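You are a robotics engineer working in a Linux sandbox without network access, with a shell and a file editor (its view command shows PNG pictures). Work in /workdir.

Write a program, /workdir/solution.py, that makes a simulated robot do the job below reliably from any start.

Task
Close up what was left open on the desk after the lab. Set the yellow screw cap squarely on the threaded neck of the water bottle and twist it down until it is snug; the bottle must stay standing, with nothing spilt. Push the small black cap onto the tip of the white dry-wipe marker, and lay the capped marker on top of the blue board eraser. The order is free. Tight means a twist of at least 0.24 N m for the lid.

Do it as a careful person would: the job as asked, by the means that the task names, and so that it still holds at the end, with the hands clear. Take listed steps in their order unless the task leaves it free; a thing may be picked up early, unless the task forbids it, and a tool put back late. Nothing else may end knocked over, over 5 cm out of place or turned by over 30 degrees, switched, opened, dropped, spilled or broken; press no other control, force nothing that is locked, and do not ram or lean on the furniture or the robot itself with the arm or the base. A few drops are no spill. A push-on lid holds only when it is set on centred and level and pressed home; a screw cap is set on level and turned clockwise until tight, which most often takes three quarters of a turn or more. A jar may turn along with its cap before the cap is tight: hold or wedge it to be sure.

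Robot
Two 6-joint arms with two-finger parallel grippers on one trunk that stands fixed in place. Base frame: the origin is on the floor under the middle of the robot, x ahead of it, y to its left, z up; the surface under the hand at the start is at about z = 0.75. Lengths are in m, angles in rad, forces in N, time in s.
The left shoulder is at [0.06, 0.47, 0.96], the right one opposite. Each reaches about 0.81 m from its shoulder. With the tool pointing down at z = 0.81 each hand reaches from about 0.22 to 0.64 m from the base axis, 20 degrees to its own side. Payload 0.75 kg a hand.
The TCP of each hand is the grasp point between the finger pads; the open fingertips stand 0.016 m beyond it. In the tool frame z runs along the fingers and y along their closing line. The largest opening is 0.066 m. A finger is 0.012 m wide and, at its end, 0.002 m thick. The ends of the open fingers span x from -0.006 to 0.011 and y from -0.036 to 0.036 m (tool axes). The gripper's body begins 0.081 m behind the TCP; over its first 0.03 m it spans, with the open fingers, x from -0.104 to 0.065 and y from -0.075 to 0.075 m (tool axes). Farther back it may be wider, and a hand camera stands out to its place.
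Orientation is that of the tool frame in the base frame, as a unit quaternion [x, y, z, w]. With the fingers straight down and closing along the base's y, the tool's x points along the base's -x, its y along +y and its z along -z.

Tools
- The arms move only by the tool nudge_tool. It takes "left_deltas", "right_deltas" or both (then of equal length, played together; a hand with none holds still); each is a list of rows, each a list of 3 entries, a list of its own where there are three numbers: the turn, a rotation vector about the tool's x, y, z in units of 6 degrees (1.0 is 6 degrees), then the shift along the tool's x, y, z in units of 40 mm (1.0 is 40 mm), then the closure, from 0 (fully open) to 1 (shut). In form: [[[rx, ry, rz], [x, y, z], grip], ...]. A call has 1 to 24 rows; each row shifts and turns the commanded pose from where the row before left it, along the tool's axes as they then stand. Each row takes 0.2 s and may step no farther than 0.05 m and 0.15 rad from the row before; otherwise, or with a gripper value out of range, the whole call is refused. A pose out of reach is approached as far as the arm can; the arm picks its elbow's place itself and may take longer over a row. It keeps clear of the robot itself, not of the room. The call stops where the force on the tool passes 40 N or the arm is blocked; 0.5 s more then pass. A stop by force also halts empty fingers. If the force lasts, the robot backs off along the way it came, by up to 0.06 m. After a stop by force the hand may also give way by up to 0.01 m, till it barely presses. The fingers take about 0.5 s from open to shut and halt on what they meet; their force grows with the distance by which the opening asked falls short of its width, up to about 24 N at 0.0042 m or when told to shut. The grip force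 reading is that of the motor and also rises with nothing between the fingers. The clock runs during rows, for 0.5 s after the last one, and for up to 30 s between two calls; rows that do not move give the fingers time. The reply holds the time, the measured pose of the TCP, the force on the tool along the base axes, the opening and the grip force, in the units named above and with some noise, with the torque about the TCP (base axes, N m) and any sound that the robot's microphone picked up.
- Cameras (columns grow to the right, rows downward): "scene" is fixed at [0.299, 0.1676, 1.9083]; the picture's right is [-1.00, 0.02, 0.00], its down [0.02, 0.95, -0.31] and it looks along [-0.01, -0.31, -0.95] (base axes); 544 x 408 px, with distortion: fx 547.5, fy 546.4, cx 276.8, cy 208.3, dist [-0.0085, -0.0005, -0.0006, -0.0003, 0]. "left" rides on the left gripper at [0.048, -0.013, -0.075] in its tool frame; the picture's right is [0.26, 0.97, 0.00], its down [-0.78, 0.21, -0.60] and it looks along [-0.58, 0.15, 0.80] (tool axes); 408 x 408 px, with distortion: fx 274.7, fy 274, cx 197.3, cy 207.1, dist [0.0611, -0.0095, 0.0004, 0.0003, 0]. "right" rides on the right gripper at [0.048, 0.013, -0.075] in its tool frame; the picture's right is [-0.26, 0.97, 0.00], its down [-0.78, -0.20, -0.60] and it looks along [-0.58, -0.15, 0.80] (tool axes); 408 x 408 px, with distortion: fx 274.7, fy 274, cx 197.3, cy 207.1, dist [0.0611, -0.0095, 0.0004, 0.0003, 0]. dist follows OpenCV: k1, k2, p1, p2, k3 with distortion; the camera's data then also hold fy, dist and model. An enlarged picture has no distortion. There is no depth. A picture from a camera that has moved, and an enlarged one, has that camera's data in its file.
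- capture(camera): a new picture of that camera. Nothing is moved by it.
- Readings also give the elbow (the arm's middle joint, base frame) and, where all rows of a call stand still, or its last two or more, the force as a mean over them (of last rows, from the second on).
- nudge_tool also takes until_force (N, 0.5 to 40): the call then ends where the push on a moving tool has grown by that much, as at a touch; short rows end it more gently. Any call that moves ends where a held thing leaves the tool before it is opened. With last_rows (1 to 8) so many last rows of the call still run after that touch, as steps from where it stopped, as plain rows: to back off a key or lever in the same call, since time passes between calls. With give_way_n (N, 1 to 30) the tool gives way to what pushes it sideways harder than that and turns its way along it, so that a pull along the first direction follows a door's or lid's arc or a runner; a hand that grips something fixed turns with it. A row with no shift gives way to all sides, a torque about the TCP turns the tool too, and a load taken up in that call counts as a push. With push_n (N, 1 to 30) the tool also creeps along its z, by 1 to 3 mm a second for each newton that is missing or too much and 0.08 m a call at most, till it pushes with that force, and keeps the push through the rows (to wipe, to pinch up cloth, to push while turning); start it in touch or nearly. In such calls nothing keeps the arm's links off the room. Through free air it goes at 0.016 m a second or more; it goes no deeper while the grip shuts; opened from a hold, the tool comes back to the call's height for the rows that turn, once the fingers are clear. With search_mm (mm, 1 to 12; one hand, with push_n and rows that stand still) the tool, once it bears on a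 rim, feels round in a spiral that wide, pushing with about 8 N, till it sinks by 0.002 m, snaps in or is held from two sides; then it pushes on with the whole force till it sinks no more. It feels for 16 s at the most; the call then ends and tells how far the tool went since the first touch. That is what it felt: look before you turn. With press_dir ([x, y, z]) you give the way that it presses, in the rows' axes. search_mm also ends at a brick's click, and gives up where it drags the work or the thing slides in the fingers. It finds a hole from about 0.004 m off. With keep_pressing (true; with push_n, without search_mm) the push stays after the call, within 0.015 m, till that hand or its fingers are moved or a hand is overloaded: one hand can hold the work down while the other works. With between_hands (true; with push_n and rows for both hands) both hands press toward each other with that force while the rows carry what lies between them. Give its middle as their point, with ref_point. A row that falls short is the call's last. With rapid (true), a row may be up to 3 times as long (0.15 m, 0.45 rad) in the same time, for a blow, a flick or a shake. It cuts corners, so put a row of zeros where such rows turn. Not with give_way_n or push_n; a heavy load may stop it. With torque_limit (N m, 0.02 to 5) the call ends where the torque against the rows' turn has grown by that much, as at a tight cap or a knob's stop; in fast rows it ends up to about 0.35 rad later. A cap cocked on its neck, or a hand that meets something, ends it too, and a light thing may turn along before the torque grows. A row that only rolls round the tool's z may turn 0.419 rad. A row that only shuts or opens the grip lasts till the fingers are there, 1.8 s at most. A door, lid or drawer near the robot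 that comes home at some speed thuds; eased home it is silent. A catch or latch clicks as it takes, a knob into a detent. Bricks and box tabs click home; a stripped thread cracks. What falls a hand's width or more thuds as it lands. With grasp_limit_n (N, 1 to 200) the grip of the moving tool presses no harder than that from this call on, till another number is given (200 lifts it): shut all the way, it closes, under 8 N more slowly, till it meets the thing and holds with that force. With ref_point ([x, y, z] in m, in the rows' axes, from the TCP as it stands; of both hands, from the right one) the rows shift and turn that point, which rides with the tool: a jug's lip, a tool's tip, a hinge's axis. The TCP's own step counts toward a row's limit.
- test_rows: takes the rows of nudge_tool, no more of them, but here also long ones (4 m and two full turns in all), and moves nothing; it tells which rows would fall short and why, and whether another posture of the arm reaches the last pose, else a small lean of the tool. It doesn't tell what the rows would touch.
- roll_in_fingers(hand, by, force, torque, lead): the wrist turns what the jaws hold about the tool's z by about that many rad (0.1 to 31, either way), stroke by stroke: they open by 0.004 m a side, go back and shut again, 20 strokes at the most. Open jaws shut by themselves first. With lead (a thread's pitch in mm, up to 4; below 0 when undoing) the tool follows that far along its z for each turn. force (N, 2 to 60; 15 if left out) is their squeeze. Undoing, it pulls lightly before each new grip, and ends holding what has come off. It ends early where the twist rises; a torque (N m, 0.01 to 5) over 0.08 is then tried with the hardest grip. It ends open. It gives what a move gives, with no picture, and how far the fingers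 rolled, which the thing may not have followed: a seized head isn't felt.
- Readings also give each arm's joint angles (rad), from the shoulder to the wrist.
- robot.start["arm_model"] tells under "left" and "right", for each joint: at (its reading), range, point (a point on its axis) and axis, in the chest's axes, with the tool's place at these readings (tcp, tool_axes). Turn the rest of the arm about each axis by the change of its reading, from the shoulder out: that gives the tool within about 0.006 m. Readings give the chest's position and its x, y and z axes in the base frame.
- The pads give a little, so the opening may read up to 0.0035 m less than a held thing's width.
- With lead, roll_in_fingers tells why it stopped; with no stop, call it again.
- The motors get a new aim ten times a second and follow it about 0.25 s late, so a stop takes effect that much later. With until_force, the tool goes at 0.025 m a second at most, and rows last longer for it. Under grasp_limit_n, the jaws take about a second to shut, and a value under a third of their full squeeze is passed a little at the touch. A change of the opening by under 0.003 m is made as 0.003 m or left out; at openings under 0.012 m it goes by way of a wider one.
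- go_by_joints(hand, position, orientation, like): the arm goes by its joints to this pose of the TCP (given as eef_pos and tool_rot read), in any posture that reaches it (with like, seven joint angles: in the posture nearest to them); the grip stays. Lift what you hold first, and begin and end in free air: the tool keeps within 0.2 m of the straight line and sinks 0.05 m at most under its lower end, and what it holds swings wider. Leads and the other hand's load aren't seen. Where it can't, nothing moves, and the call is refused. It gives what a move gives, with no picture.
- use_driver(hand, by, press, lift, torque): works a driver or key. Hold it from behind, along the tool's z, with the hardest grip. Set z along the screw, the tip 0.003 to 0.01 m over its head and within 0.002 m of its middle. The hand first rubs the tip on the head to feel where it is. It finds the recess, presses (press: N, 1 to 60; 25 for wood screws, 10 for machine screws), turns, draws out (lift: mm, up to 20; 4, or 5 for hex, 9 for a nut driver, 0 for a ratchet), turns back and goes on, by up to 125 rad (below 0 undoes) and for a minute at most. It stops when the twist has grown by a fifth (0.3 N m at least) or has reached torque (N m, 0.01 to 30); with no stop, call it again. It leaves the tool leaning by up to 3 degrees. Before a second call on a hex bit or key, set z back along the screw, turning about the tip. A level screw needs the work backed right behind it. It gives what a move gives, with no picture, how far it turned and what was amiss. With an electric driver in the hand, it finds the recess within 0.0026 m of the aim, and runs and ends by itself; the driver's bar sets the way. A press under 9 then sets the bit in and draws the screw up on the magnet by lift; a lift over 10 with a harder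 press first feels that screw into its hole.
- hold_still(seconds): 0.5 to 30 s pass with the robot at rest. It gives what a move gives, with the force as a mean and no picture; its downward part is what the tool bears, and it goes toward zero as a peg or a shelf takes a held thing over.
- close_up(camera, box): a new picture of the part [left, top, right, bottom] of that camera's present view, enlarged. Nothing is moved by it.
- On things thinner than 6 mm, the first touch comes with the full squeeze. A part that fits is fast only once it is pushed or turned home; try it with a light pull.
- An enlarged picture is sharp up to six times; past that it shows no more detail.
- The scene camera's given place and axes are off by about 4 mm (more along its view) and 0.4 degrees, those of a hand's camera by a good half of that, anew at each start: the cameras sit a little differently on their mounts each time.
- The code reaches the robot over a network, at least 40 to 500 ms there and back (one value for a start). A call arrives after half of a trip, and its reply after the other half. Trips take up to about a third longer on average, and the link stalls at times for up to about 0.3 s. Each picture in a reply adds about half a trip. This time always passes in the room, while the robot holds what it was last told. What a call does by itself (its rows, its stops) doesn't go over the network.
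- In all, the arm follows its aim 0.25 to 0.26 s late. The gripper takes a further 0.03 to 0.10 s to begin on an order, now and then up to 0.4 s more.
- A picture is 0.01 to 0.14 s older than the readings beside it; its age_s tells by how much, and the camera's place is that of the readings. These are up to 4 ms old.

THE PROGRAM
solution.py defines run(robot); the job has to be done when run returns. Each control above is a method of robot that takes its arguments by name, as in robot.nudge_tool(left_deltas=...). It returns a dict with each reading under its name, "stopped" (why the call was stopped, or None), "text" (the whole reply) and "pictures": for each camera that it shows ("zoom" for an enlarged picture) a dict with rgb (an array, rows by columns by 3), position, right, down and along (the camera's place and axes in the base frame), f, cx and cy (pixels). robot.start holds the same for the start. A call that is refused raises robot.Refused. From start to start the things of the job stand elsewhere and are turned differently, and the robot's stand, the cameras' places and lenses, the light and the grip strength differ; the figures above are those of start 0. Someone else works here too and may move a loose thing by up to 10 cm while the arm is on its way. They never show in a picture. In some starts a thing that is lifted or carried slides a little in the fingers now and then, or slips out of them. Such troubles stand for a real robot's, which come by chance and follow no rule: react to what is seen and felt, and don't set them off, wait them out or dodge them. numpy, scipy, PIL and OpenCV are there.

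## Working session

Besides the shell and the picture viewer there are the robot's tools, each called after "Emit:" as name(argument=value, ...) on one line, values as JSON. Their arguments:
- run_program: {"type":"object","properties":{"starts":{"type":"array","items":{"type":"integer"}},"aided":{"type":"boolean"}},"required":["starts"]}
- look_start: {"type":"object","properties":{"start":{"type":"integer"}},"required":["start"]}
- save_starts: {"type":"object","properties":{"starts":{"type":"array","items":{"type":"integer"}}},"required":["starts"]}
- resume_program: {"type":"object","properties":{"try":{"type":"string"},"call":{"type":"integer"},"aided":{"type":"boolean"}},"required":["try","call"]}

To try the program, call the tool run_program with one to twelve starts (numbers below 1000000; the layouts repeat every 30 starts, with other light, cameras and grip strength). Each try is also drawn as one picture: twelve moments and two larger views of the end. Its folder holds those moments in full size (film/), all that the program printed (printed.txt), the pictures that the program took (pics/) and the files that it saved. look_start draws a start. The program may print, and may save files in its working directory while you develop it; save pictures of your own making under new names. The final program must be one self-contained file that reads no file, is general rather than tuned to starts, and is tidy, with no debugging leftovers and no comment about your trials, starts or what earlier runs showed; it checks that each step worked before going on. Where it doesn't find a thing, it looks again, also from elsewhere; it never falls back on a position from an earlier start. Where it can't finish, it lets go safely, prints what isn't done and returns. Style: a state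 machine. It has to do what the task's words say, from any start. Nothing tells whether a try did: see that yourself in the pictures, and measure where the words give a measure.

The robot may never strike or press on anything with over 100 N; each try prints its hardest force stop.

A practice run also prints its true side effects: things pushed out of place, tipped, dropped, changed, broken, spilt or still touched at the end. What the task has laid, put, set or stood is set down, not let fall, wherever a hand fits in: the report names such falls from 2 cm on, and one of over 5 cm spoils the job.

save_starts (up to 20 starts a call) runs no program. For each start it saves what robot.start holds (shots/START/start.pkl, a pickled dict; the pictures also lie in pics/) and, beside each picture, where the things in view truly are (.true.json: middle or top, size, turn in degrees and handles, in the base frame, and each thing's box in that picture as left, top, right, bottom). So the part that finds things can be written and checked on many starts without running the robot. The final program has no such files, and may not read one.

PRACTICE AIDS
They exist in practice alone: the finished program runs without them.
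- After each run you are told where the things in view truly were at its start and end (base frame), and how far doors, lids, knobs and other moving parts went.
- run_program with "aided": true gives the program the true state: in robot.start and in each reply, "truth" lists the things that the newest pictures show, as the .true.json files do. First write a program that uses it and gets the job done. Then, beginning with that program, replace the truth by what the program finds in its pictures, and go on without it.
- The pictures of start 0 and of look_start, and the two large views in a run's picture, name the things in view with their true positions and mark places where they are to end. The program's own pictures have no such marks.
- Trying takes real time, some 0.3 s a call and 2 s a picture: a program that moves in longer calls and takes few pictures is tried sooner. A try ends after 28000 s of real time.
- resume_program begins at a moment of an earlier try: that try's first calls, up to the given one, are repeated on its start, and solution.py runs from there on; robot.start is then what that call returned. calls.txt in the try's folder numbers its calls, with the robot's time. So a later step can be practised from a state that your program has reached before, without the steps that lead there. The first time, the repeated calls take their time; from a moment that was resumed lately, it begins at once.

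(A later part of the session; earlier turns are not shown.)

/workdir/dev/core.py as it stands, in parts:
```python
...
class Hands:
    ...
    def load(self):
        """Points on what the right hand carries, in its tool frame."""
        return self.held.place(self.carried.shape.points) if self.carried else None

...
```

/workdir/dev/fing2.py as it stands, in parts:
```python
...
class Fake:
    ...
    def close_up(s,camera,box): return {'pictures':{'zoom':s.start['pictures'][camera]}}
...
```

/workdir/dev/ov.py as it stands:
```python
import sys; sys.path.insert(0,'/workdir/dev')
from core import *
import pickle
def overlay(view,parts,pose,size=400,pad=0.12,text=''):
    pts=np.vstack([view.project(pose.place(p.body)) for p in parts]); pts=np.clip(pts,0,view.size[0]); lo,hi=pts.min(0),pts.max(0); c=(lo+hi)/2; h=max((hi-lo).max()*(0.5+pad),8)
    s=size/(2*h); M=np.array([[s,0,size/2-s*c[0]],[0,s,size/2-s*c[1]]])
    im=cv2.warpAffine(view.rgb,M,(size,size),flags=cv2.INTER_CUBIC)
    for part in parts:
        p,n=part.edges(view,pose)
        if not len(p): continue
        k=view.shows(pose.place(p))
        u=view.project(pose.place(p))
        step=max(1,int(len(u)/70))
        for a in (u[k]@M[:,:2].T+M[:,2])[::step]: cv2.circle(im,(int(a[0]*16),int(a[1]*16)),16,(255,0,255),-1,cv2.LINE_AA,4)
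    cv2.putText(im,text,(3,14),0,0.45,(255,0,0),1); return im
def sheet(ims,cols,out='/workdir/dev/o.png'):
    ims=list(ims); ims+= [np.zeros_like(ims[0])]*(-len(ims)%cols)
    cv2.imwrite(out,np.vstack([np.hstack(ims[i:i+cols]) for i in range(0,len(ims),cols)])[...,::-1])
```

```bash
cd /workdir; sed -n 60,175p runs/037_start315/calls.txt | awk '{printf "%s | ", $0} END{print ""}' | cut -c1-6000; ls runs/037_start315/pics | grep png | tr '\n' ' '; ls runs/037_start315 runs/037_start315/film
```

```text
60 96.6 s nudge_tool | 61 96.9 s close_up | 62 97.4 s close_up | 63 98.2 s close_up | 64 100.3 s nudge_tool | 65 101.5 s nudge_tool | 66 102.7 s nudge_tool | 67 103.9 s nudge_tool | 68 105.1 s nudge_tool | 69 106.3 s nudge_tool | 70 107.6 s nudge_tool | 71 108.8 s nudge_tool | 72 110.0 s nudge_tool | 73 111.6 s nudge_tool | 74 113.7 s nudge_tool | 75 114.0 s close_up | 76 119.9 s nudge_tool | 77 121.1 s nudge_tool | 78 121.5 s close_up | 79 121.9 s close_up | 80 122.7 s close_up | 81 125.8 s nudge_tool | 82 127.0 s nudge_tool | 83 128.2 s nudge_tool | 84 129.5 s nudge_tool | 85 130.7 s nudge_tool | 86 132.1 s nudge_tool | 87 134.6 s nudge_tool | 88 136.6 s nudge_tool | 89 139.3 s nudge_tool | 90 139.6 s close_up | 91 140.1 s close_up | 92 141.0 s close_up | 93 142.9 s nudge_tool | 94 148.6 s nudge_tool | 95 150.0 s nudge_tool | 96 150.3 s close_up | 97 150.8 s close_up | 98 151.6 s close_up | 99 153.4 s nudge_tool | 100 153.7 s close_up | 101 154.2 s close_up | 102 154.9 s close_up | 103 156.9 s nudge_tool | 104 158.2 s nudge_tool | 105 159.4 s nudge_tool | 106 160.7 s nudge_tool | 107 162.3 s nudge_tool | 108 164.3 s nudge_tool | 109 164.6 s close_up | 110 168.2 s nudge_tool | 111 168.5 s close_up | 112 169.0 s close_up | 113 169.8 s close_up | 114 171.8 s nudge_tool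 | 115 172.1 s close_up | 116 172.6 s close_up | 117 173.4 s close_up | 118 175.3 s nudge_tool | 119 176.5 s nudge_tool | 120 177.7 s nudge_tool | 121 179.0 s nudge_tool | 122 180.2 s nudge_tool | 123 181.4 s nudge_tool | 124 182.8 s nudge_tool | 125 184.1 s nudge_tool | 126 185.4 s nudge_tool | 127 186.6 s nudge_tool | 128 187.8 s nudge_tool | 129 189.0 s nudge_tool | 130 190.2 s nudge_tool | 131 191.4 s nudge_tool | 132 192.7 s nudge_tool | 133 193.9 s nudge_tool | 134 195.3 s nudge_tool | 135 196.8 s nudge_tool | 136 198.4 s nudge_tool | 137 200.0 s nudge_tool | 138 201.8 s nudge_tool | 139 202.2 s close_up | 140 207.9 s nudge_tool | 141 209.5 s nudge_tool | 142 209.8 s close_up | 143 214.3 s nudge_tool | 144 214.6 s close_up | 145 218.7 s nudge_tool | 146 219.1 s close_up | 147 223.4 s nudge_tool | 148 223.7 s close_up | 149 235.9 s nudge_tool | 150 236.2 s close_up | 151 239.7 s nudge_tool | 152 240.0 s close_up | 153 243.5 s nudge_tool | 154 243.8 s close_up | 155 247.5 s nudge_tool | 156 247.8 s close_up | 157 263.4 s nudge_tool | 158 263.7 s close_up | 159 264.4 s close_up | 160 266.4 s nudge_tool | 161 269.3 s nudge_tool | 162 274.8 s nudge_tool | 163 276.0 s nudge_tool | 164 276.3 s close_up | 165 276.8 s close_up | 166 277.5 s close_up | 167 279.4 s nudge_tool | 168 279.7 s close_up | 169 280.2 s close_up | 170 281.0 s close_up | 171 283.0 s nudge_tool | 172 284.2 s nudge_tool | 173 285.4 s nudge_tool | 174 287.1 s nudge_tool | 175 287.4 s close_up | 
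000_left.png 000_right.png 000_scene.png 004_zoom.png 005_zoom.png 006_zoom.png 007_zoom.png 010_zoom.png 013_zoom.png 015_zoom.png 018_zoom.png 021_zoom.png 022_zoom.png 026_zoom.png 027_zoom.png 031_zoom.png 032_zoom.png 033_zoom.png 035_zoom.png 036_zoom.png 037_zoom.png 046_zoom.png 049_zoom.png 050_zoom.png 051_zoom.png 066_zoom.png 067_zoom.png 068_zoom.png 071_zoom.png 072_zoom.png 073_zoom.png 075_zoom.png 076_zoom.png 077_zoom.png 092_zoom.png 096_zoom.png 097_zoom.png 098_zoom.png 110_zoom.png 111_zoom.png 112_zoom.png 117_zoom.png 118_zoom.png 120_zoom.png 122_zoom.png 123_zoom.png 124_zoom.png 132_zoom.png 135_zoom.png 136_zoom.png 137_zoom.png 139_zoom.png 140_zoom.png 141_zoom.png 166_zoom.png 170_zoom.png 172_zoom.png 174_zoom.png 177_zoom.png 180_zoom.png 182_zoom.png 184_zoom.png 186_zoom.png 189_zoom.png 190_zoom.png 195_zoom.png 196_zoom.png 197_zoom.png 200_zoom.png 201_zoom.png 202_zoom.png 207_zoom.png 209_zoom.png 211_zoom.png 214_zoom.png 216_zoom.png 218_zoom.png 220_zoom.png 222_zoom.png 224_zoom.png 226_zoom.png 228_zoom.png 230_zoom.png 233_zoom.png 235_zoom.png 237_zoom.png 239_zoom.png 241_zoom.png 243_zoom.png 245_zoom.png 247_zoom.png 249_zoom.png 251_zoom.png 254_zoom.png 256_zoom.png 258_zoom.png 260_zoom.png 262_zoom.png 264_zoom.png 265_zoom.png 266_zoom.png 280_zoom.png 281_zoom.png 283_zoom.png 284_zoom.png 285_zoom.png 290_zoom.png 291_zoom.png 293_zoom.png 294_zoom.png 296_zoom.png 297_zoom.png 298_zoom.png 299_zoom.png 304_zoom.png 305_zoom.png 309_zoom.png 310_zoom.png 311_zoom.png 313_zoom.png 314_zoom.png 315_zoom.png 326_zoom.png 331_zoom.png 332_zoom.png 333_zoom.png 335_zoom.png 336_zoom.png 337_zoom.png 391_zoom.png 392_zoom.png 396_zoom.png 399_zoom.png 400_zoom.png 401_zoom.png 403_zoom.png 404_zoom.png 405_zoom.png 415_zoom.png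 417_zoom.png 420_zoom.png 422_zoom.png 424_zoom.png 426_zoom.png 428_zoom.png 430_zoom.png 432_zoom.png 434_zoom.png 436_zoom.png 438_zoom.png 440_zoom.png 442_zoom.png 444_zoom.png 446_zoom.png 448_zoom.png 450_zoom.png 452_zoom.png 455_zoom.png 457_zoom.png 459_zoom.png 461_zoom.png 463_zoom.png 465_zoom.png 467_zoom.png 469_zoom.png 471_zoom.png 472_zoom.png 473_zoom.png 481_zoom.png 482_zoom.png 486_zoom.png 488_zoom.png 490_zoom.png 492_zoom.png 494_zoom.png 496_zoom.png 499_zoom.png 501_zoom.png 503_zoom.png 505_zoom.png 507_zoom.png 510_zoom.png 512_zoom.png 514_zoom.png 516_zoom.png 518_zoom.png runs/037_start315:
calls.txt
film
film.png
pics
printed.txt
solution.py

runs/037_start315/film:
00_0s.png
01_25s.png
02_69s.png
03_93s.png
04_120s.png
05_168s.png
06_209s.png
07_308s.png
08_387s.png
09_478s.png
10_658s.png
11_696s.png
```

```bash
cd /workdir; python - <<'E'
import glob,os,json
calls=[l.split() for l in open('runs/037_start315/calls.txt') if l.strip() and l.split()[0].isdigit()]
cu=[c for c in calls if c[-1]=='close_up']
pics=sorted(glob.glob('runs/037_start315/pics/*_zoom.png'))
print(len(cu),len(pics))
for c,p in list(zip(cu,pics))[:70]:
    j=json.load(open(p[:-4]+'.json'))
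    print(c[0],c[1],os.path.basename(p),[round(v,3) for v in j['position']],round(j['f']))
E
head -5 runs/037_start315/calls.txt
```

```text
183 183
3 5.5 004_zoom.png [-0.03, 0.021, 1.855] 1179
4 6.0 005_zoom.png [-0.03, 0.021, 1.855] 1179
5 6.7 006_zoom.png [-0.03, 0.021, 1.855] 1178
6 7.2 007_zoom.png [-0.03, 0.021, 1.855] 1178
8 11.2 010_zoom.png [0.238, -0.326, 1.203] 282
10 16.5 013_zoom.png [0.427, -0.371, 1.178] 282
12 21.0 015_zoom.png [0.351, -0.245, 1.163] 282
14 25.7 018_zoom.png [0.239, -0.156, 1.215] 282
16 36.0 021_zoom.png [0.252, -0.189, 0.916] 282
17 36.8 022_zoom.png [0.252, -0.189, 0.916] 1399
20 41.6 026_zoom.png [0.389, -0.04, 0.931] 282
21 42.4 027_zoom.png [0.389, -0.04, 0.931] 1170
24 50.0 031_zoom.png [-0.03, 0.021, 1.855] 926
25 50.5 032_zoom.png [0.449, -0.149, 0.927] 282
26 51.3 033_zoom.png [0.449, -0.149, 0.927] 559
28 53.5 035_zoom.png [-0.03, 0.021, 1.855] 921
29 54.0 036_zoom.png [0.463, -0.136, 0.868] 282
30 54.8 037_zoom.png [0.463, -0.136, 0.868] 417
37 64.7 046_zoom.png [0.468, -0.129, 0.868] 335
39 69.4 049_zoom.png [-0.03, 0.021, 1.855] 1119
40 69.9 050_zoom.png [0.59, -0.397, 0.876] 282
41 70.7 051_zoom.png [0.59, -0.397, 0.876] 341
53 88.6 066_zoom.png [-0.03, 0.021, 1.855] 900
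54 89.1 067_zoom.png [0.601, -0.394, 0.915] 282
55 89.9 068_zoom.png [0.601, -0.394, 0.915] 517
57 93.5 071_zoom.png [-0.03, 0.021, 1.855] 900
58 93.9 072_zoom.png [0.528, -0.251, 0.933] 282
59 94.7 073_zoom.png [0.527, -0.251, 0.933] 538
61 96.9 075_zoom.png [-0.03, 0.021, 1.855] 895
62 97.4 076_zoom.png [0.545, -0.289, 0.887] 282
63 98.2 077_zoom.png [0.545, -0.289, 0.886] 399
75 114.0 092_zoom.png [0.555, -0.311, 0.897] 301
78 121.5 096_zoom.png [-0.03, 0.021, 1.855] 1119
79 121.9 097_zoom.png [0.524, -0.219, 0.864] 282
80 122.7 098_zoom.png [0.523, -0.219, 0.865] 314
90 139.6 110_zoom.png [-0.03, 0.021, 1.855] 857
91 140.1 111_zoom.png [0.575, -0.222, 1.026] 282
92 141.0 112_zoom.png [0.575, -0.222, 1.026] 679
96 150.3 117_zoom.png [-0.03, 0.021, 1.855] 857
97 150.8 118_zoom.png [0.383, -0.173, 0.955] 282
98 151.6 120_zoom.png [0.383, -0.173, 0.954] 1173
100 153.7 122_zoom.png [-0.03, 0.021, 1.855] 857
101 154.2 123_zoom.png [0.383, -0.171, 0.894] 282
102 154.9 124_zoom.png [0.383, -0.171, 0.894] 846
109 164.6 132_zoom.png [0.381, -0.174, 0.9] 684
111 168.5 135_zoom.png [-0.03, 0.021, 1.855] 857
112 169.0 136_zoom.png [0.516, -0.31, 1.012] 282
113 169.8 137_zoom.png [0.516, -0.31, 1.012] 579
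115 172.1 139_zoom.png [0.519, -0.31, 0.992] 688
116 172.6 140_zoom.png [0.519, -0.31, 0.992] 282
117 173.4 141_zoom.png [0.519, -0.31, 0.992] 559
139 202.2 166_zoom.png [0.52, -0.31, 1.004] 282
142 209.8 170_zoom.png [0.241, -0.336, 1.214] 282
144 214.6 172_zoom.png [0.43, -0.374, 1.179] 282
146 219.1 174_zoom.png [0.351, -0.244, 1.163] 282
148 223.7 177_zoom.png [0.24, -0.158, 1.215] 282
150 236.2 180_zoom.png [0.213, -0.411, 1.257] 282
152 240.0 182_zoom.png [0.298, -0.394, 1.236] 282
154 243.8 184_zoom.png [0.41, -0.178, 1.145] 282
156 247.8 186_zoom.png [0.347, -0.114, 1.172] 282
158 263.7 189_zoom.png [0.255, -0.189, 0.913] 282
159 264.4 190_zoom.png [0.255, -0.189, 0.913] 1388
164 276.3 195_zoom.png [-0.03, 0.021, 1.855] 995
165 276.8 196_zoom.png [0.269, -0.36, 1.131] 282
166 277.5 197_zoom.png [0.269, -0.36, 1.132] 1266
168 279.7 200_zoom.png [-0.03, 0.021, 1.855] 995
169 280.2 201_zoom.png [0.269, -0.359, 1.071] 282
170 281.0 202_zoom.png [0.269, -0.36, 1.071] 907
175 287.4 207_zoom.png [0.268, -0.36, 1.03] 726
177 289.2 209_zoom.png [0.269, -0.36, 1.038] 722
1 2.1 s nudge_tool
2 5.2 s nudge_tool
3 5.5 s close_up
4 6.0 s close_up
5 6.7 s close_up
```

```bash
cd /workdir; python - <<'E'
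import cv2,numpy as np
ims=[]
for n in (111,112,132,136,137,139,140,141,166):
    im=cv2.imread(f'runs/037_start315/pics/{n:03d}_zoom.png'); im=cv2.resize(im,(520,520)); cv2.putText(im,str(n),(5,25),0,0.8,(0,0,255),2); ims.append(im)
cv2.imwrite('dev/o.png',np.vstack([np.hstack(ims[i:i+3]) for i in (0,3,6)]))
E
```

```text
(no output)
```

View /workdir/dev/o.png

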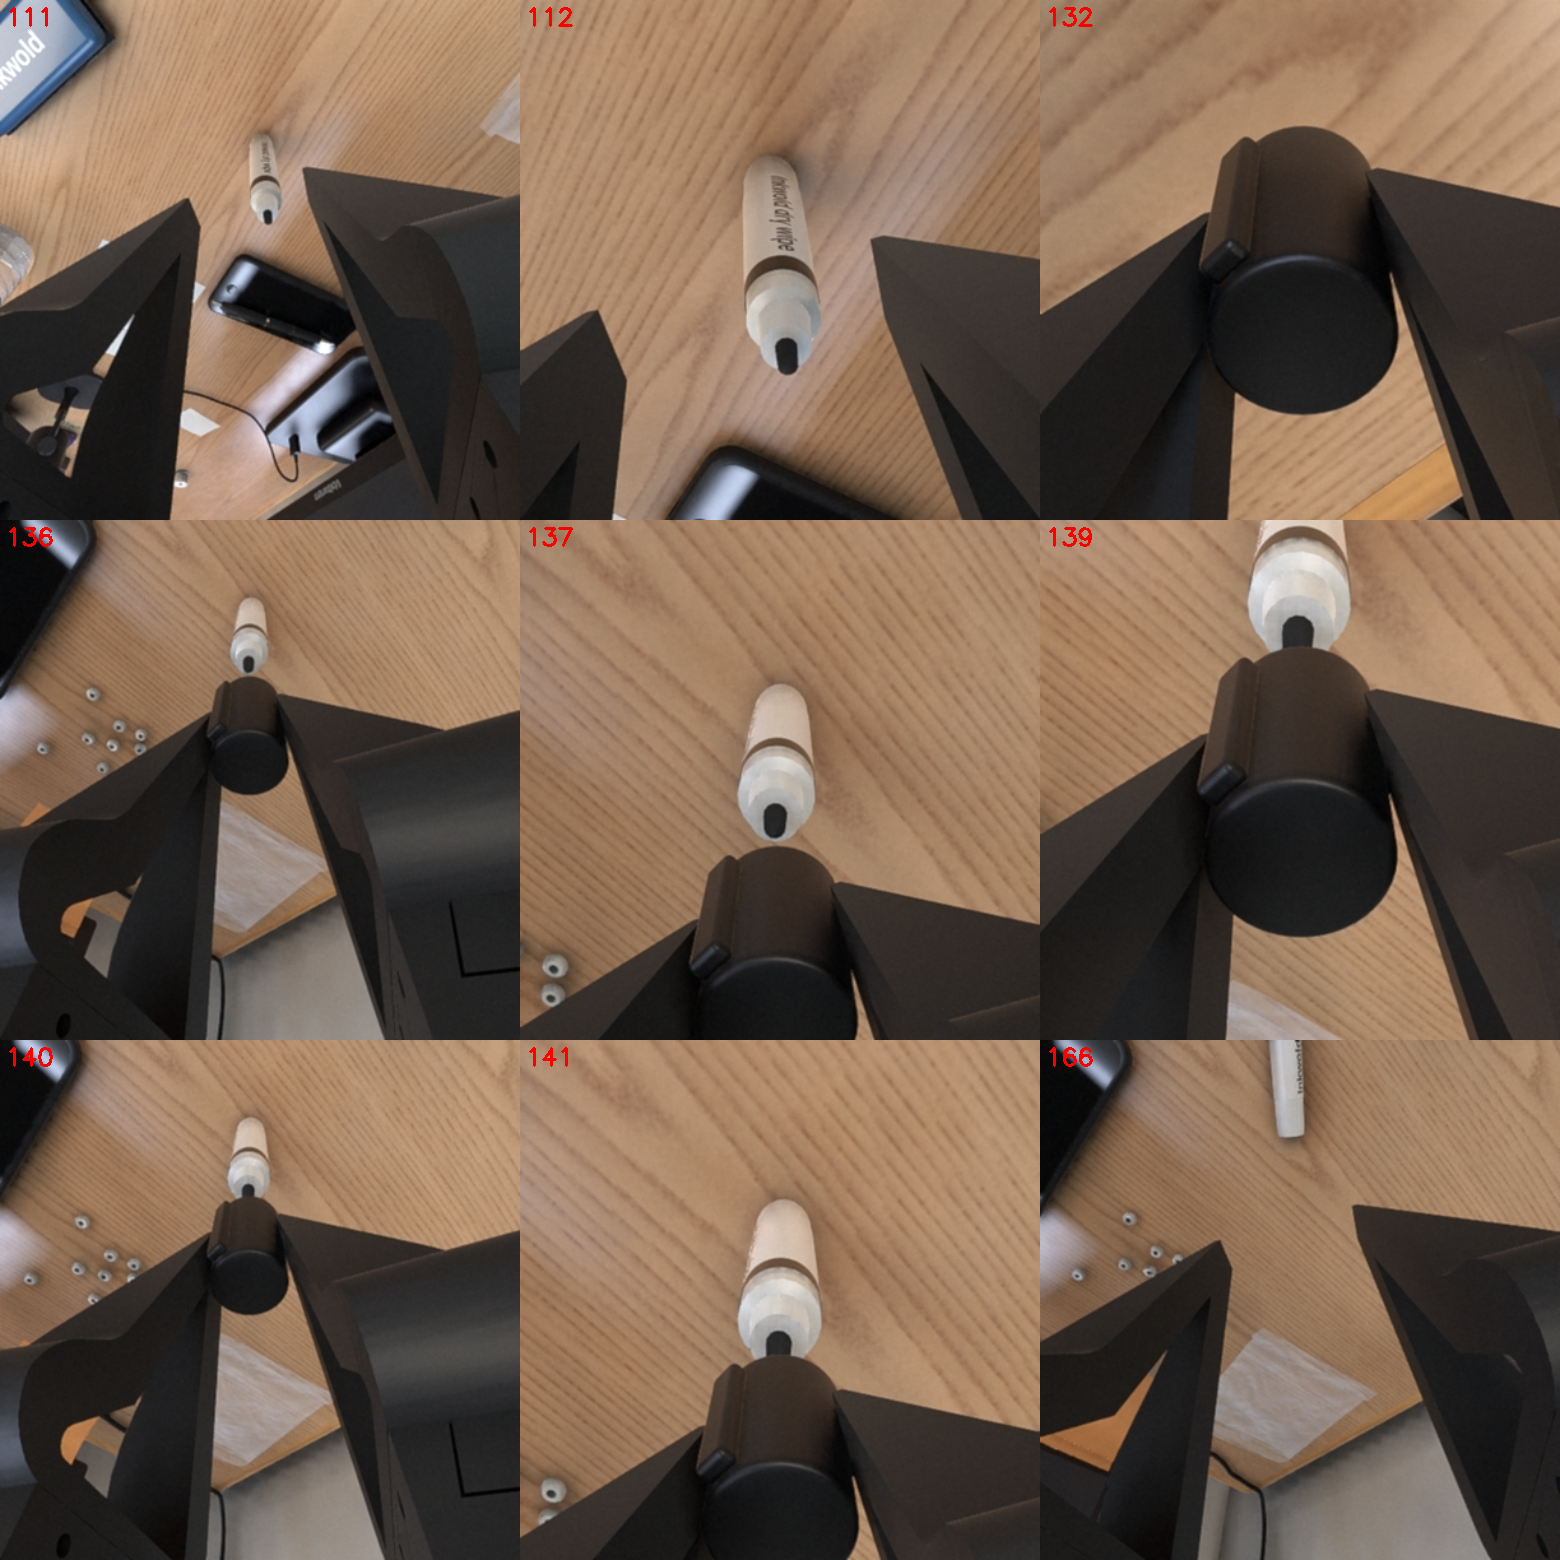

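```bash
cd /workdir; cp solution.py dev/final_037_check.py; cmp solution.py dev/final_037.py; cat > dev/probe.py <<'E'
import numpy as np
def run(robot):
    s = robot.start
    for k in ("time","right_eef_pos","right_tool_rot","right_force","right_width","right_joint angles"):
        print(k, s.get(k))
    r = robot.capture(camera="right")
    for t in r.get("truth", []):
        print(t)
    r = robot.capture(camera="scene")
    for t in r.get("truth", []):
        if "marker" in str(t): print(t)
E
cp dev/probe.py solution.py
```

```text
(no output)
```

Emit:
resume_program(try="037_start315", call=133, aided=true)

```text
start 315: the program ran to its end; ended at 195 s after 2 calls; force stops 0; side effects: board marker/cap is still touched; picture: runs/038_start315/film.png
truly, at the start (base frame, m): dry-wipe marker middle [0.541, -0.073, 0.758], turned -45.0 degrees; board eraser middle [0.432, -0.214, 0.764], turned 18.0 degrees; water bottle middle [0.31, -0.337, 0.856], turned -135.0 degrees; microphone mute key middle [0.264, -0.54, 0.925], slid to -0.0 (shut 0.0, open 0.002); microphone head middle [0.264, -0.54, 0.87], turned to -0.0 degrees (shut 0.0, open 35.0); monitor screen middle [0.565, -0.657, 1.033], turned to -0.0 degrees (shut 0.0, open 15.0); kit leaflet middle [0.386, -0.443, 0.751], its own corners [[0.296, -0.453, 0.75], [0.366, -0.531, 0.751], [0.476, -0.432, 0.75], [0.406, -0.354, 0.75]], 100% lying open; desk microphone middle [0.264, -0.54, 0.8], turned -45.0 degrees; phone home key middle [0.503, -0.433, 0.761], slid to -0.0 (shut 0.0, open 0.002); lid middle [0.24, -0.311, 0.756], turned -45.0 degrees; microphone cord middle [0.398, -0.617, 0.781]; pen middle [0.534, -0.489, 0.765], turned -42.0 degrees; mobile phone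 middle [0.55, -0.479, 0.755], turned -45.0 degrees; white bottle cap middle [0.301, -0.654, 0.76], turned -45.0 degrees; paper scrap middle [0.38, -0.663, 0.751], its own corners [[0.349, -0.644, 0.751], [0.374, -0.698, 0.751], [0.41, -0.681, 0.751], [0.385, -0.627, 0.75]], 100% lying open; marker cap middle [0.383, -0.128, 0.767], turned -45.0 degrees
truly, at the end (base frame, m): dry-wipe marker middle [0.565, -0.309, 0.811], turned -113.0 degrees; board eraser middle [0.432, -0.214, 0.764], turned 18.0 degrees; water bottle middle [0.31, -0.337, 0.856], turned -135.0 degrees; marker cap middle [0.564, -0.31, 0.885], turned -135.0 degrees; white bead middle [0.657, -0.4, 0.753], turned -45.0 degrees; white bead middle [0.622, -0.43, 0.753], turned 115.0 degrees; white bead middle [0.649, -0.416, 0.753], turned 35.0 degrees; white bead middle [0.667, -0.425, 0.753], turned -165.0 degrees; sticky note leaf middle [0.718, -0.45, 0.839], its own corners [[0.729, -0.409, 0.817], [0.678, -0.46, 0.817], [0.702, -0.484, 0.866], [0.753, -0.433, 0.866]], 61% lying open; white bead middle [0.66, -0.444, 0.753], turned 75.0 degrees; mobile phone middle [0.55, -0.479, 0.755], turned -45.0 degrees; pen middle [0.534, -0.489, 0.765], turned -42.0 degrees; white bead middle [0.67, -0.484, 0.753], turned -125.0 degrees; kit leaflet middle [0.386, -0.443, 0.751], its own corners [[0.296, -0.453, 0.75], [0.366, -0.531, 0.751], [0.476, -0.432, 0.75], [0.406, -0.354, 0.75]], 100% lying open; open bead bag middle [0.825, -0.328, 0.759]; top left desk drawer middle [0.503, -0.165, 0.614], slid to 0.0 (shut 0.0, open 0.4)
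truly, parts that move: microphone mute key slides from 0 (shut) to 2 (open) mm: -0 at the start, -0 to -0 on the way, -0 at the end; microphone head turns from 0 (shut) to 35 (open) degrees: -0 at the start, -0 to -0 on the way, -0 at the end; monitor screen turns from 0 (shut) to 15 (open) degrees: -0 at the start, -0 to -0 on the way, -0 at the end; phone home key slides from 0 (shut) to 2 (open) mm: -0 at the start, -0 to -0 on the way, -0 at the end; top left desk drawer slides from 0 (shut) to 400 (open) mm: 0 at the start, 0 to 0 on the way, 0 at the end; middle left desk drawer slides from 0 (shut) to 400 (open) mm: 0 at the start, 0 to 0 on the way, 0 at the end
': 'marker cap', 'centre': [0.563, -0.31, 0.885], 'size': [0.022, 0.019, 0.034], 'yaw': -135.0, 'tilt': 1, 'foot_top_z': [0.868, 0.902]}
{'name': 'white bead', 'centre': [0.657, -0.4, 0.753], 'size': [0.009, 0.009, 0.006], 'yaw': -45.0, 'tilt': 0, 'foot_top_z': [0.75, 0.756]}
{'name': 'white bead', 'centre': [0.622, -0.43, 0.753], 'size': [0.009, 0.009, 0.006], 'yaw': 115.0, 'tilt': 0, 'foot_top_z': [0.75, 0.756]}
{'name': 'white bead', 'centre': [0.649, -0.416, 0.753], 'size': [0.009, 0.009, 0.006], 'yaw': 35.0, 'tilt': 0, 'foot_top_z': [0.75, 0.756]}
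{'name': 'white bead', 'centre': [0.667, -0.425, 0.753], 'size': [0.009, 0.009, 0.006], 'yaw': -165.0, 'tilt': 0, 'foot_top_z': [0.75, 0.756]}
{'name': 'sticky note leaf', 'centre': [0.718, -0.45, 0.839], 'corners': [[0.753, -0.433, 0.858], [0.729, -0.409, 0.817], [0.678, -0.46, 0.817], [0.702, -0.484, 0.858]], 'top_z': 0.866, 'own_corners': [[0.729, -0.409, 0.817], [0.678, -0.46, 0.817], [0.702, -0.484, 0.866], [0.753, -0.433, 0.866]], 'lies_open': 0.61}
{'name': 'white bead', 'centre': [0.66, -0.444, 0.753], 'size': [0.009, 0.009, 0.006], 'yaw': 75.0, 'tilt': 0, 'foot_top_z': [0.75, 0.756]}
{'name': 'mobile phone', 'centre': [0.55, -0.479, 0.755], 'size': [0.156, 0.076, 0.01], 'yaw': -45.0, 'tilt': 0, 'foot_top_z': [0.75, 0.76]}
{'name': 'pen', 'centre': [0.534, -0.489, 0.765], 'size': [0.142, 0.012, 0.01], 'yaw': -42.0, 'tilt': 0, 'foot_top_z': [0.76, 0.771]}
{'name': 'sticky note', 'centre': [0.728, -0.459, 0.866], 'size': [0.0, 0.072, 0.014], 'yaw': -45.0, 'tilt': 0, 'foot_top_z': [0.859, 0.873]}
{'name': 'white bead', 'centre': [0.67, -0.484, 0.753], 'size': [0.009, 0.009, 0.006], 'yaw': -125.0, 'tilt': 0, 'foot_top_z': [0.75, 0.756]}
{'name': 'kit leaflet', 'centre': [0.386, -0.443, 0.751], 'corners': [[0.406, -0.354, 0.75], [0.296, -0.453, 0.75], [0.366, -0.531, 0.751], [0.476, -0.432, 0.75]], 'top_z': 0.752, 'own_corners': [[0.296, -0.453, 0.75], [0.366, -0.531, 0.751], [0.476, -0.432, 0.75], [0.406, -0.354, 0.75]], 'lies_open': 1.0}
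{'name': 'open bead bag', 'centre': [0.825, -0.328, 0.759], 'corners': [[0.921, -0.316, 0.761], [0.804, -0.225, 0.761], [0.72, -0.335, 0.761], [0.84, -0.424, 0.761]], 'top_z': 0.771}
{'name': 'dry-wipe marker', 'centre': [0.565, -0.309, 0.811], 'size': [0.017, 0.017, 0.122], 'yaw': -113.0, 'tilt': 0, 'foot_top_z': [0.75, 0.872]}
{'name': 'marker cap', 'centre': [0.564, -0.31, 0.885], 'size': [0.022, 0.019, 0.034], 'yaw': -135.0, 'tilt': 1, 'foot_top_z': [0.868, 0.902]}
```

```bash
cd /workdir; head -8 runs/038_start315/printed.txt | cut -c1-200; cat > dev/probe.py <<'E'
import numpy as np
def run(robot):
    s = robot.start
    print(s.get("time"), s["right_eef_pos"], s["right_force"], s["right_width"], s["right_joint angles"], s.get("heard"))
    r = robot.close_up(camera="right", box=[100,60,300,260])
    for t in r.get("truth", []):
        if "marker" in t["name"]: print(t)
    r = robot.capture(camera="scene")
    for t in r.get("truth", []):
        if "marker" in t["name"]: print(t)
E
cp dev/probe.py solution.py; grep -n "NIB_TOP\|CAP_SEAT\|NOSE_TOP" src/d_things.py src/e_plan.py
```

```text
time 193.9
right_eef_pos [0.5661, -0.3072, 0.8965]
right_tool_rot [-0.147, 0.989, 0.011, 0.002]
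right_force [-9.2, -2.5, -4.4]
right_width 0.018
right_joint angles [0.304, 0.686, 0.0, 1.08, 0.023, 1.368, 0.003]
{'name': 'dry-wipe marker', 'centre': [0.565, -0.309, 0.811], 'size': [0.017, 0.017, 0.122], 'yaw': -113.0, 'tilt': 0, 'foot_top_z': [0.75, 0.872]}
{'name': 'board eraser', 'centre': [0.432, -0.214, 0.764], 'size': [0.11, 0.045, 0.028], 'yaw': 18.0, 'tilt': 0, 'foot_top_z': [0.75, 0.778]}
src/d_things.py:54:NIB_TOP, NOSE_TOP, CAP_SEAT = 0.123, 0.111, 0.1
src/d_things.py:74:                      BARREL + NOSE[:1] + [Outline(CAP_BODY + CAP_SEAT * UP, black_edge, 0.12, between(103, 135))])
```

Emit:
resume_program(try="037_start315", call=135, aided=true)

```text
start 315: the program ran to its end; ended at 198 s after 2 calls; force stops 0; side effects: board marker/cap is still touched; picture: runs/039_start315/film.png
truly, at the start (base frame, m): dry-wipe marker middle [0.541, -0.073, 0.758], turned -45.0 degrees; board eraser middle [0.432, -0.214, 0.764], turned 18.0 degrees; water bottle middle [0.31, -0.337, 0.856], turned -135.0 degrees; microphone mute key middle [0.264, -0.54, 0.925], slid to -0.0 (shut 0.0, open 0.002); microphone head middle [0.264, -0.54, 0.87], turned to -0.0 degrees (shut 0.0, open 35.0); monitor screen middle [0.565, -0.657, 1.033], turned to -0.0 degrees (shut 0.0, open 15.0); kit leaflet middle [0.386, -0.443, 0.751], its own corners [[0.296, -0.453, 0.75], [0.366, -0.531, 0.751], [0.476, -0.432, 0.75], [0.406, -0.354, 0.75]], 100% lying open; desk microphone middle [0.264, -0.54, 0.8], turned -45.0 degrees; phone home key middle [0.503, -0.433, 0.761], slid to -0.0 (shut 0.0, open 0.002); lid middle [0.24, -0.311, 0.756], turned -45.0 degrees; microphone cord middle [0.398, -0.617, 0.781]; pen middle [0.534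, -0.489, 0.765], turned -42.0 degrees; mobile phone middle [0.55, -0.479, 0.755], turned -45.0 degrees; white bottle cap middle [0.301, -0.654, 0.76], turned -45.0 degrees; paper scrap middle [0.38, -0.663, 0.751], its own corners [[0.349, -0.644, 0.751], [0.374, -0.698, 0.751], [0.41, -0.681, 0.751], [0.385, -0.627, 0.75]], 100% lying open; marker cap middle [0.383, -0.128, 0.767], turned -45.0 degrees
truly, at the end (base frame, m): dry-wipe marker middle [0.565, -0.309, 0.811], turned -113.0 degrees; board eraser middle [0.432, -0.214, 0.764], turned 18.0 degrees; water bottle middle [0.31, -0.337, 0.856], turned -135.0 degrees; marker cap middle [0.563, -0.31, 0.878], turned -136.0 degrees; white bead middle [0.622, -0.43, 0.753], turned 115.0 degrees; white bead middle [0.649, -0.416, 0.753], turned 35.0 degrees; white bead middle [0.667, -0.425, 0.753], turned -165.0 degrees; white bead middle [0.66, -0.444, 0.753], turned 75.0 degrees; sticky note leaf middle [0.718, -0.45, 0.839], its own corners [[0.729, -0.409, 0.817], [0.678, -0.46, 0.817], [0.702, -0.484, 0.866], [0.753, -0.433, 0.866]], 61% lying open; mobile phone middle [0.55, -0.479, 0.755], turned -45.0 degrees; pen middle [0.534, -0.489, 0.765], turned -42.0 degrees; sticky note middle [0.728, -0.459, 0.866], turned -45.0 degrees; white bead middle [0.67, -0.484, 0.753], turned -125.0 degrees; kit leaflet middle [0.386, -0.443, 0.751], its own corners [[0.296, -0.453, 0.75], [0.366, -0.531, 0.751], [0.476, -0.432, 0.75], [0.406, -0.354, 0.75]], 100% lying open; open bead bag middle [0.825, -0.328, 0.759]; top left desk drawer middle [0.503, -0.165, 0.614], slid to 0.0 (shut 0.0, open 0.4)
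truly, parts that move: microphone mute key slides from 0 (shut) to 2 (open) mm: -0 at the start, -0 to -0 on the way, -0 at the end; microphone head turns from 0 (shut) to 35 (open) degrees: -0 at the start, -0 to -0 on the way, -0 at the end; monitor screen turns from 0 (shut) to 15 (open) degrees: -0 at the start, -0 to -0 on the way, -0 at the end; phone home key slides from 0 (shut) to 2 (open) mm: -0 at the start, -0 to -0 on the way, -0 at the end; top left desk drawer slides from 0 (shut) to 400 (open) mm: 0 at the start, 0 to 0 on the way, 0 at the end
196.8 [0.5662, -0.3073, 0.889] [-13.3, -3.1, 7.8] 0.018 [0.302, 0.703, 0.0, 1.075, 0.023, 1.368, 0.002] None
{'name': 'dry-wipe marker', 'centre': [0.565, -0.309, 0.811], 'size': [0.017, 0.017, 0.122], 'yaw': -113.0, 'tilt': 1, 'foot_top_z': [0.75, 0.872]}
{'name': 'marker cap', 'centre': [0.563, -0.31, 0.878], 'size': [0.022, 0.019, 0.034], 'yaw': -136.0, 'tilt': 1, 'foot_top_z': [0.861, 0.895]}
{'name': 'dry-wipe marker', 'centre': [0.565, -0.309, 0.811], 'size': [0.017, 0.017, 0.122], 'yaw': -113.0, 'tilt': 1, 'foot_top_z': [0.75, 0.872]}
{'name': 'marker cap', 'centre': [0.563, -0.31, 0.878], 'size': [0.022, 0.019, 0.034], 'yaw': -136.0, 'tilt': 1, 'foot_top_z': [0.861, 0.895]}
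```

```bash
cd /workdir/dev; cat h.py; cat t_mate.py; sed -n 1,110p ../src/d_things.py
```

```text
import sys; sys.path.insert(0,'/workdir/dev')
import contextlib, traceback, time, pickle, os, glob
import core
from core import *
import ov
np.set_printoptions(precision=2,suppress=True,linewidth=220)
def angle_between(a, b): return float(np.arctan2(np.linalg.norm(np.cross(a, b)), np.dot(a, b)))
SHAPES={n:v for n,v in vars(core).items() if isinstance(v,Shape)}
class Rec:
    def __init__(s,robot,start=None,base=0):
        s.r=robot; s.start=start or robot.start; s.log=[('start',{},s.start)]; s.Refused=robot.Refused; s.base=base; s.T={}; s.time=0; s.last=s.start
    def __getattr__(s,n):
        f=getattr(s.r,n)
        def g(**k):
            r=f(**k); s.log.append((n,k,r)); s.time=r.get('time',s.time)
            if 'right_force' in r: s.last=r
            if 'truth' in r and r.get('pictures'): s.T={**s.T,**{t['name']:dict(t,call=s.n) for t in r['truth']}}
            x=extra(r) if n not in('close_up','capture') else []
            if x or r.get('stopped'): print('      !',s.n,r.get('stopped'),x)
            return r
        return g
    @property
    def n(s): return s.base+len(s.log)-1
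    def save(s): pickle.dump(s.log,open('log.pkl','wb'))
def extra(r):
    return [l for l in r['text'].split('\n') if not l.startswith(('left_','right_','chest','time','left joints','right joints','stops so far'))]
class P(pickle.Pickler):
    def persistent_id(s,o):
        if isinstance(o,Rec): return 'robot'
        if isinstance(o,DeskMap): return 'desk'
        if isinstance(o,Shape): return next(n for n,v in SHAPES.items() if v is o)
def load(path,robot):
    desk=pickle.load(open(os.path.dirname(path)+'/desk.pkl','rb'))
    class U(pickle.Unpickler):
        def persistent_load(s,i): return robot if i=='robot' else desk if i=='desk' else SHAPES[i]
    return U(open(path,'rb')).load()
def snapshot(job,state):
    r=job.robot
    if not os.path.exists('desk.pkl') and job.desk.wood.any(): pickle.dump(job.desk,open('desk.pkl','wb'))
    P(open(f'snap_{r.n}.pkl','wb')).dump((vars(job),state.__name__,r.start))
FITS=[]; CASES=[]
def light(v):
    w=copy.copy(v); w.hidden=np.packbits(v.hidden); return w
def heavy(w):
    v=copy.copy(w); v.hidden=np.unpackbits(w.hidden)[:w.size[0]*w.size[1]].reshape(w.size[::-1])>0; return v
def cases(run):
    C=pickle.load(open(sorted(glob.glob(f'/workdir/runs/{run}*/cases.pkl'),key=len)[0],'rb'))
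    for c in C: c['views']=[heavy(v) for v in c['views']]
    return C
def watch(robot):
    f0=core.fit_outline
    def fit(views,parts,pose_of,spread,search):
        f=f0(views,parts,pose_of,spread,search)
        if len(views)==1:
            FITS.append(ov.overlay(views[0],parts,f.pose,240,text=f'{robot.n} {f.in_sight:.2f} {f.agreed:.2f}'))
            fr=sys._getframe(1).f_locals
            if 'shape' in fr and len(CASES)<400: CASES.append(dict(call=robot.n,kind=sys._getframe(1).f_code.co_name,shape=next(n for n,v in SHAPES.items() if v is fr['shape']),views=[light(v) for v in views],guess=pose_of(np.zeros(len(spread))),search=search,fit=f,tool=fr.get('tool'),truth=dict(robot.T)))
            g=pose_of(np.zeros(len(spread))).gap_to(f.pose)
            print('      fit',robot.n,sys._getframe(1).f_code.co_name,g[:3]*1e3,g[3:]/DEG,'%.2f %.2f'%(f.in_sight,f.agreed))
        return f
    core.fit_outline=fit
    def wrapm(cls,name,after):
        f=getattr(cls,name)
        def g(s,*a,**k):
            n=robot.n; r=f(s,*a,**k); after(s,r,n,*a,**k); return r
        setattr(cls,name,g)
    def aft_settle(s,r,n,goal,*a,**k): show(s,goal,f'      settle {r} in {robot.n-n}')
    wrapm(Arm,'settle',aft_settle)
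    wrapm(Arm,'hover',lambda s,r,n,goal,*a,**k: show(s,goal,f'      hover {r} in {robot.n-n}'))
    def aft_take(s,r,n,q,camera,cov):
        if not r: print('      rejected sighting')
    wrapm(Arm,'take_in',aft_take)
    b0=Thing.bareness
    def bareness(s,view):
        b=b0(s,view)
        if b>(0.1 if s.shape is ERASER else 0.7): print('      bare',robot.n,s.name,'%.2f'%b,'scene' if view.pose.p[2]>1.4 else 'hand')
        return b
    Thing.bareness=bareness
    l0=Arm.look
    def look(s,around=None,width=None):
        b=s.pose; n=len(s.sightings); v=l0(s,around,width); v.located=len(s.sightings)!=n
        if around is None: g=b.gap_to(s.pose); print('      look',robot.n,s.side,v.located,g[:3]*1e3,g[3:]/DEG)
        return v
    Arm.look=look
    wrapm(Arm,'grip',lambda s,r,n,o,*a,**k: o==0 and print('      grip',robot.n,s.opening,robot.last[s.side+'_finger_force']))
def desc(arm,t):
    q=joints_for(arm.shoulder,t); return 'p%s lean%.0f az%.0f q%s'%(t.p.round(3).tolist(),angle_between(t.axis,-UP)/DEG,azimuth(t.axis)/DEG,q[2:].round(1))
def show(A,goal=None,tag=''):
    r=A.robot.last; s=A.side
    e='' if goal is None else f"err {goal.gap_to(A.pose)[:3]*1e3} {goal.gap_to(A.pose)[3:]/DEG}"
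    print(tag,A.robot.n,e,'F',r[s+'_force'],'T',r[s+'_wrist_torque'],'w',r[s+'_width'])
NAMES={'marker':'dry-wipe marker','marker cap':'marker cap','screw cap':'lid','bottle':'water bottle','eraser':'board eraser'}
def tr(robot,*names,cam=None):
    if cam: robot.capture(camera=cam)
    for n in names or NAMES:
        t=robot.T.get(NAMES[n])
        if t: print('      truth',n,t['centre'],'yaw',t['yaw'],'tilt',t['tilt'],t['foot_top_z'],'' if t['call']==robot.n else 'OLD')
def harness(cls=Job,resume=None,state=None,until=None,steps=45):
    def run(robot):
        robot=Rec(robot); t0=time.time()
        with open('out.txt','w',buffering=1) as f, contextlib.redirect_stdout(f):
            try:
                watch(robot)
                if resume:
                    d,name,robot.start=load('/workdir/runs/%s/snap_%d.pkl'%resume,robot); robot.base=resume[1]
                    job=cls.__new__(cls); vars(job).update(d); st=getattr(job,state or name)
                else: job=cls(robot); st=job.start
                for i in range(steps):
                    if st is None: break
                    if st.__name__!='decide': print('==',st.__name__,'call',robot.n,'t',robot.time,'real %.0f'%(time.time()-t0)); snapshot(job,st)
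                    if st.__name__==until: break
                    st=job.step(st)
                print('== end call',robot.n,'t',robot.time,'real %.0f'%(time.time()-t0))
            except Exception: traceback.print_exc(file=f)
            finally:
                robot.save(); pickle.dump(CASES,open('cases.pkl','wb'))
                for k in range(0,len(FITS),35): ov.sheet(FITS[k:k+35],7,f'fits{k//35}.png')
    return run
def short(P): return '%s tilt %.1f az %.0f'%(P.p*1e3,angle_between(P.axis,UP)/DEG,azimuth(P.axis)/DEG)
class Verbose(Job):
    def carry_out(self):
        print('  ',self.plan.thing.name,'pick',desc(self.right,self.plan.grasp.tool),'| put',desc(self.right,self.plan.tool))
        super().carry_out()
    def let_go(self):
        t=self.carried; super().let_go(); tr(self.robot,t.name,cam='right' if self.robot.T else None); t.pose and print('      believed',t.middle*1e3)
    def sight_in_hand(self,*a):
        b=self.held; r=super().sight_in_hand(*a); m=UP*self.carried.shape.length/2
        print('      in hand',r,'moved',(self.held.place(m)-b.place(m))*1e3,turn_of(self.held.R@b.R.T)/DEG,'middle',short(self.right.pose@self.held@Pose(m))); tr(self.robot,self.carried.name)
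        return r
    def look_around(self):
        super().look_around()
        CASES.append(dict(call=self.robot.n,kind='survey',shape=None,views=[light(v) for v in self.views],truth=dict(self.robot.T),found={t.name:t.pose for t in self.room.things}))
        print('      platform',self.room.platform_edge)
        for t in self.room.things: print('      found',t.name,None if t.pose is None else short(t.pose@Pose(UP*t.shape.length/2)))
import sys,glob,re
for d in sorted(sum([glob.glob(f'/workdir/runs/{r}*') for r in sys.argv[1:]],[])):
    try: T=open(d+'/out.txt').read()
    except: continue
    for m in re.finditer(r'== (set_cap_on|set_lid_on) call (\d+)(.*?)(?=\n== )',T,re.S):
        s=[]
        for l in m[3].split('\n'):
            k=re.match(r' *in hand (\w+) moved \[(.*?)\] \[(.*?)\]',l)
            if k: s.append('[%s|%s]'%(' '.join('%.1f'%float(x) for x in k[2].split()),'%.1f'%float(k[3].split()[1])))
            k=re.match(r' *fit \d+ fit_in_hand .* ([\d.]+) ([\d.]+)$',l)
            if k: s.append(k[2])
            k=re.match(r' *hover (\w+) in (\d+)',l)
            if k: s.append('h'+k[2]+('' if k[1]=='True' else '!'))
        print(d[-11:],m[1][4:7],m[2],' '.join(s)[:230])
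# -------------------------------------------------------------------- things

def between(low, high):
    return lambda points, eye: (points[:, 2] >= low * MM - 1e-6) & (points[:, 2] <= high * MM + 1e-6)


def facing(points, eye):
    return points[:, :2] @ unit(eye[:2]) > -2 * MM


def from_below(points, eye):
    return np.full(len(points), unit(eye)[2] < -0.45)


def beside_clip(points, eye):
    """The part of the marker cap's outline that its clip, which lies along y, never covers."""
    on_rim = np.abs(points[:, 2] - 17 * MM) > 15 * MM
    return points[:, 1] < np.where(on_rim, 8.5 * MM, 4.5 * MM)


def box(x, y, low, high):
    return np.array([[a * x, b * y, z] for a in (-1, 1) for b in (-1, 1) for z in (low, high)]) * MM


class Shape:
    """A thing's bulk, as (radius, z) pairs in millimetres, and the parts whose outlines show.

    With `stretch` it is not round but drawn out along x by so much to either side.
    `core` holds points that always show in the thing's own colour.
    """

    def __init__(self, profile, parts, stretch=0, core=None):
        self.radii, self.heights = np.array(profile, float).T * MM
        self.parts, self.stretch = parts, stretch * MM
        self.radius, self.length = self.radii[0], self.heights[-1]
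        levels = np.linspace(0, self.length, int(self.length / 0.012) + 2)
        self.points = np.vstack([ring(np.interp(z, self.heights, self.radii), z, 12) for z in levels])
        self.core = np.outer(np.linspace(0.15, 0.8, 12) * self.length, UP) if core is None else core
        if stretch:
            self.points = box(stretch + profile[0][0], profile[0][0], 0, profile[-1][1])

    def gap(self, points):
        """The distance of points, in the thing's own frame, from its bulk; below 0 inside."""
        x, y, z = np.abs(points[:, 0]), np.abs(points[:, 1]), points[:, 2]
        across = np.maximum(x - self.stretch, y) if self.stretch else np.hypot(x, y)
        return corner_gap(across - np.interp(z, self.heights, self.radii), np.maximum(-z, z - self.length))


def corner_gap(a, b):
    return np.hypot(np.maximum(a, 0), np.maximum(b, 0)) + np.minimum(np.maximum(a, b), 0)


NECK_TOP, LID_SEAT = 0.213, 0.204
NIB_TOP, NOSE_TOP, CAP_SEAT = 0.123, 0.111, 0.1
LID_BODY, CAP_BODY = turned((15.7, 0), (15.35, 11.2), (14, 12.7)), turned((9.5, 0), (9.5, 34))
COLLAR = Outline(turned((15.4, 198.2), (16, 199.2), (15.4, 200.2)), yellow_edge, 0.12, facing)
BARREL = [Outline(turned((8, 0), (8.5, 3), (8.5, 21)), white_edge, 0.15, between(0, 20)),
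          Outline(turned((8.7, 20), (8.7, 83)), white_edge, 0.15, between(21, 82)),
          Border(8.7, 83, -1, black_edge, 0.2)]
NOSE = [Border(8.6, 92, 1, black_edge, 0.2), Outline(turned((8.5, 92), (8.5, 100)), white_edge, 0.15, between(93, 99)),
        Outline(turned((6, 101), (5.5, 113)), white_edge, 0.15, between(103, 112))]

LID = Shape([(15.7, 0), (15.7, 13)],
            [Outline(LID_BODY, yellow_edge, 0.12), Outline(turned((13.8, 0)), black_edge, 0.08, from_below)],
            core=turned((12, 6)))
CAP = Shape([(9.5, 0), (11, 8), (11, 34)], [Outline(CAP_BODY, black_edge, 0.12, beside_clip)])
BOTTLE = Shape([(32, 0), (32, 125), (27, 147), (14, 186), (16, 199), (14, 202), (14, 213)], [COLLAR],
               core=COLLAR.body)
CLOSED_BOTTLE = Shape([(32, 0), (32, 125), (27, 147), (14, 186), (16, 199), (16, 218)],
                      [Outline(LID_BODY + LID_SEAT * UP, yellow_edge, 0.12, between(208, 220)), COLLAR],
                      core=turned((8, 216)))
MARKER = Shape([(8.5, 0), (8.5, 99), (5.6, 101), (5.6, 113), (2.5, 123)], BARREL + NOSE)
CAPPED_MARKER = Shape([(8.5, 0), (8.5, 99), (11, 108), (11, 134)],
                      BARREL + NOSE[:1] + [Outline(CAP_BODY + CAP_SEAT * UP, black_edge, 0.12, between(103, 135))])
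ERASER = Shape([(22.5, 0), (22.5, 28)],
               [Outline(np.vstack([box(54, 21.5, 0, 25), box(51, 19, 25, 28)]), black_edge, 0.15)],
               stretch=32.5, core=np.vstack([box(x, 13, 26, 26) for x in (15, 30, 45)]))


class Thing:
    """A thing of the job; its pose has the origin in its foot and z along its axis."""

    def __init__(self, name, shape, colour, least_merit):
        self.name, self.shape, self.colour, self.least_merit = name, shape, colour, least_merit
        self.pose, self.alarms = None, 0

    def find(self, views, *shapes):
        """Takes the pose and the shape that match the views best; the pose is None if none does."""
        matches = [(self.least_merit, self.shape, None)]
        for shape in shapes or [self.shape]:
            for score, guess in guesses(shape, views) + [(0.6, self.pose)] * (self.pose is not None):
                fit = fit_resting(views, shape, guess, 5 * MM)
                matches.append((score * fit.agreed, shape, fit.pose))
        _, self.shape, self.pose = max(matches, key=lambda match: match[0])

    def gap(self, points):
        return self.shape.gap(self.pose.local(points))

    def share_in(self, view):
        """The share of its outline that a view shows."""
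        edges = np.vstack([part.edges(view, self.pose)[0] for part in self.shape.parts])
        return view.shows(self.pose.place(edges)).mean()

    def bareness(self, view):
        """The share of the thing's place at which the view shows bare wood instead."""
        points = self.pose.place(self.shape.core)
        colours = view.colours(points)
        return np.mean(view.shows(points) & is_wood(colours[None])[0] & (self.colour(colours, view.wood) < 0.2))

    def is_gone(self, view):
```

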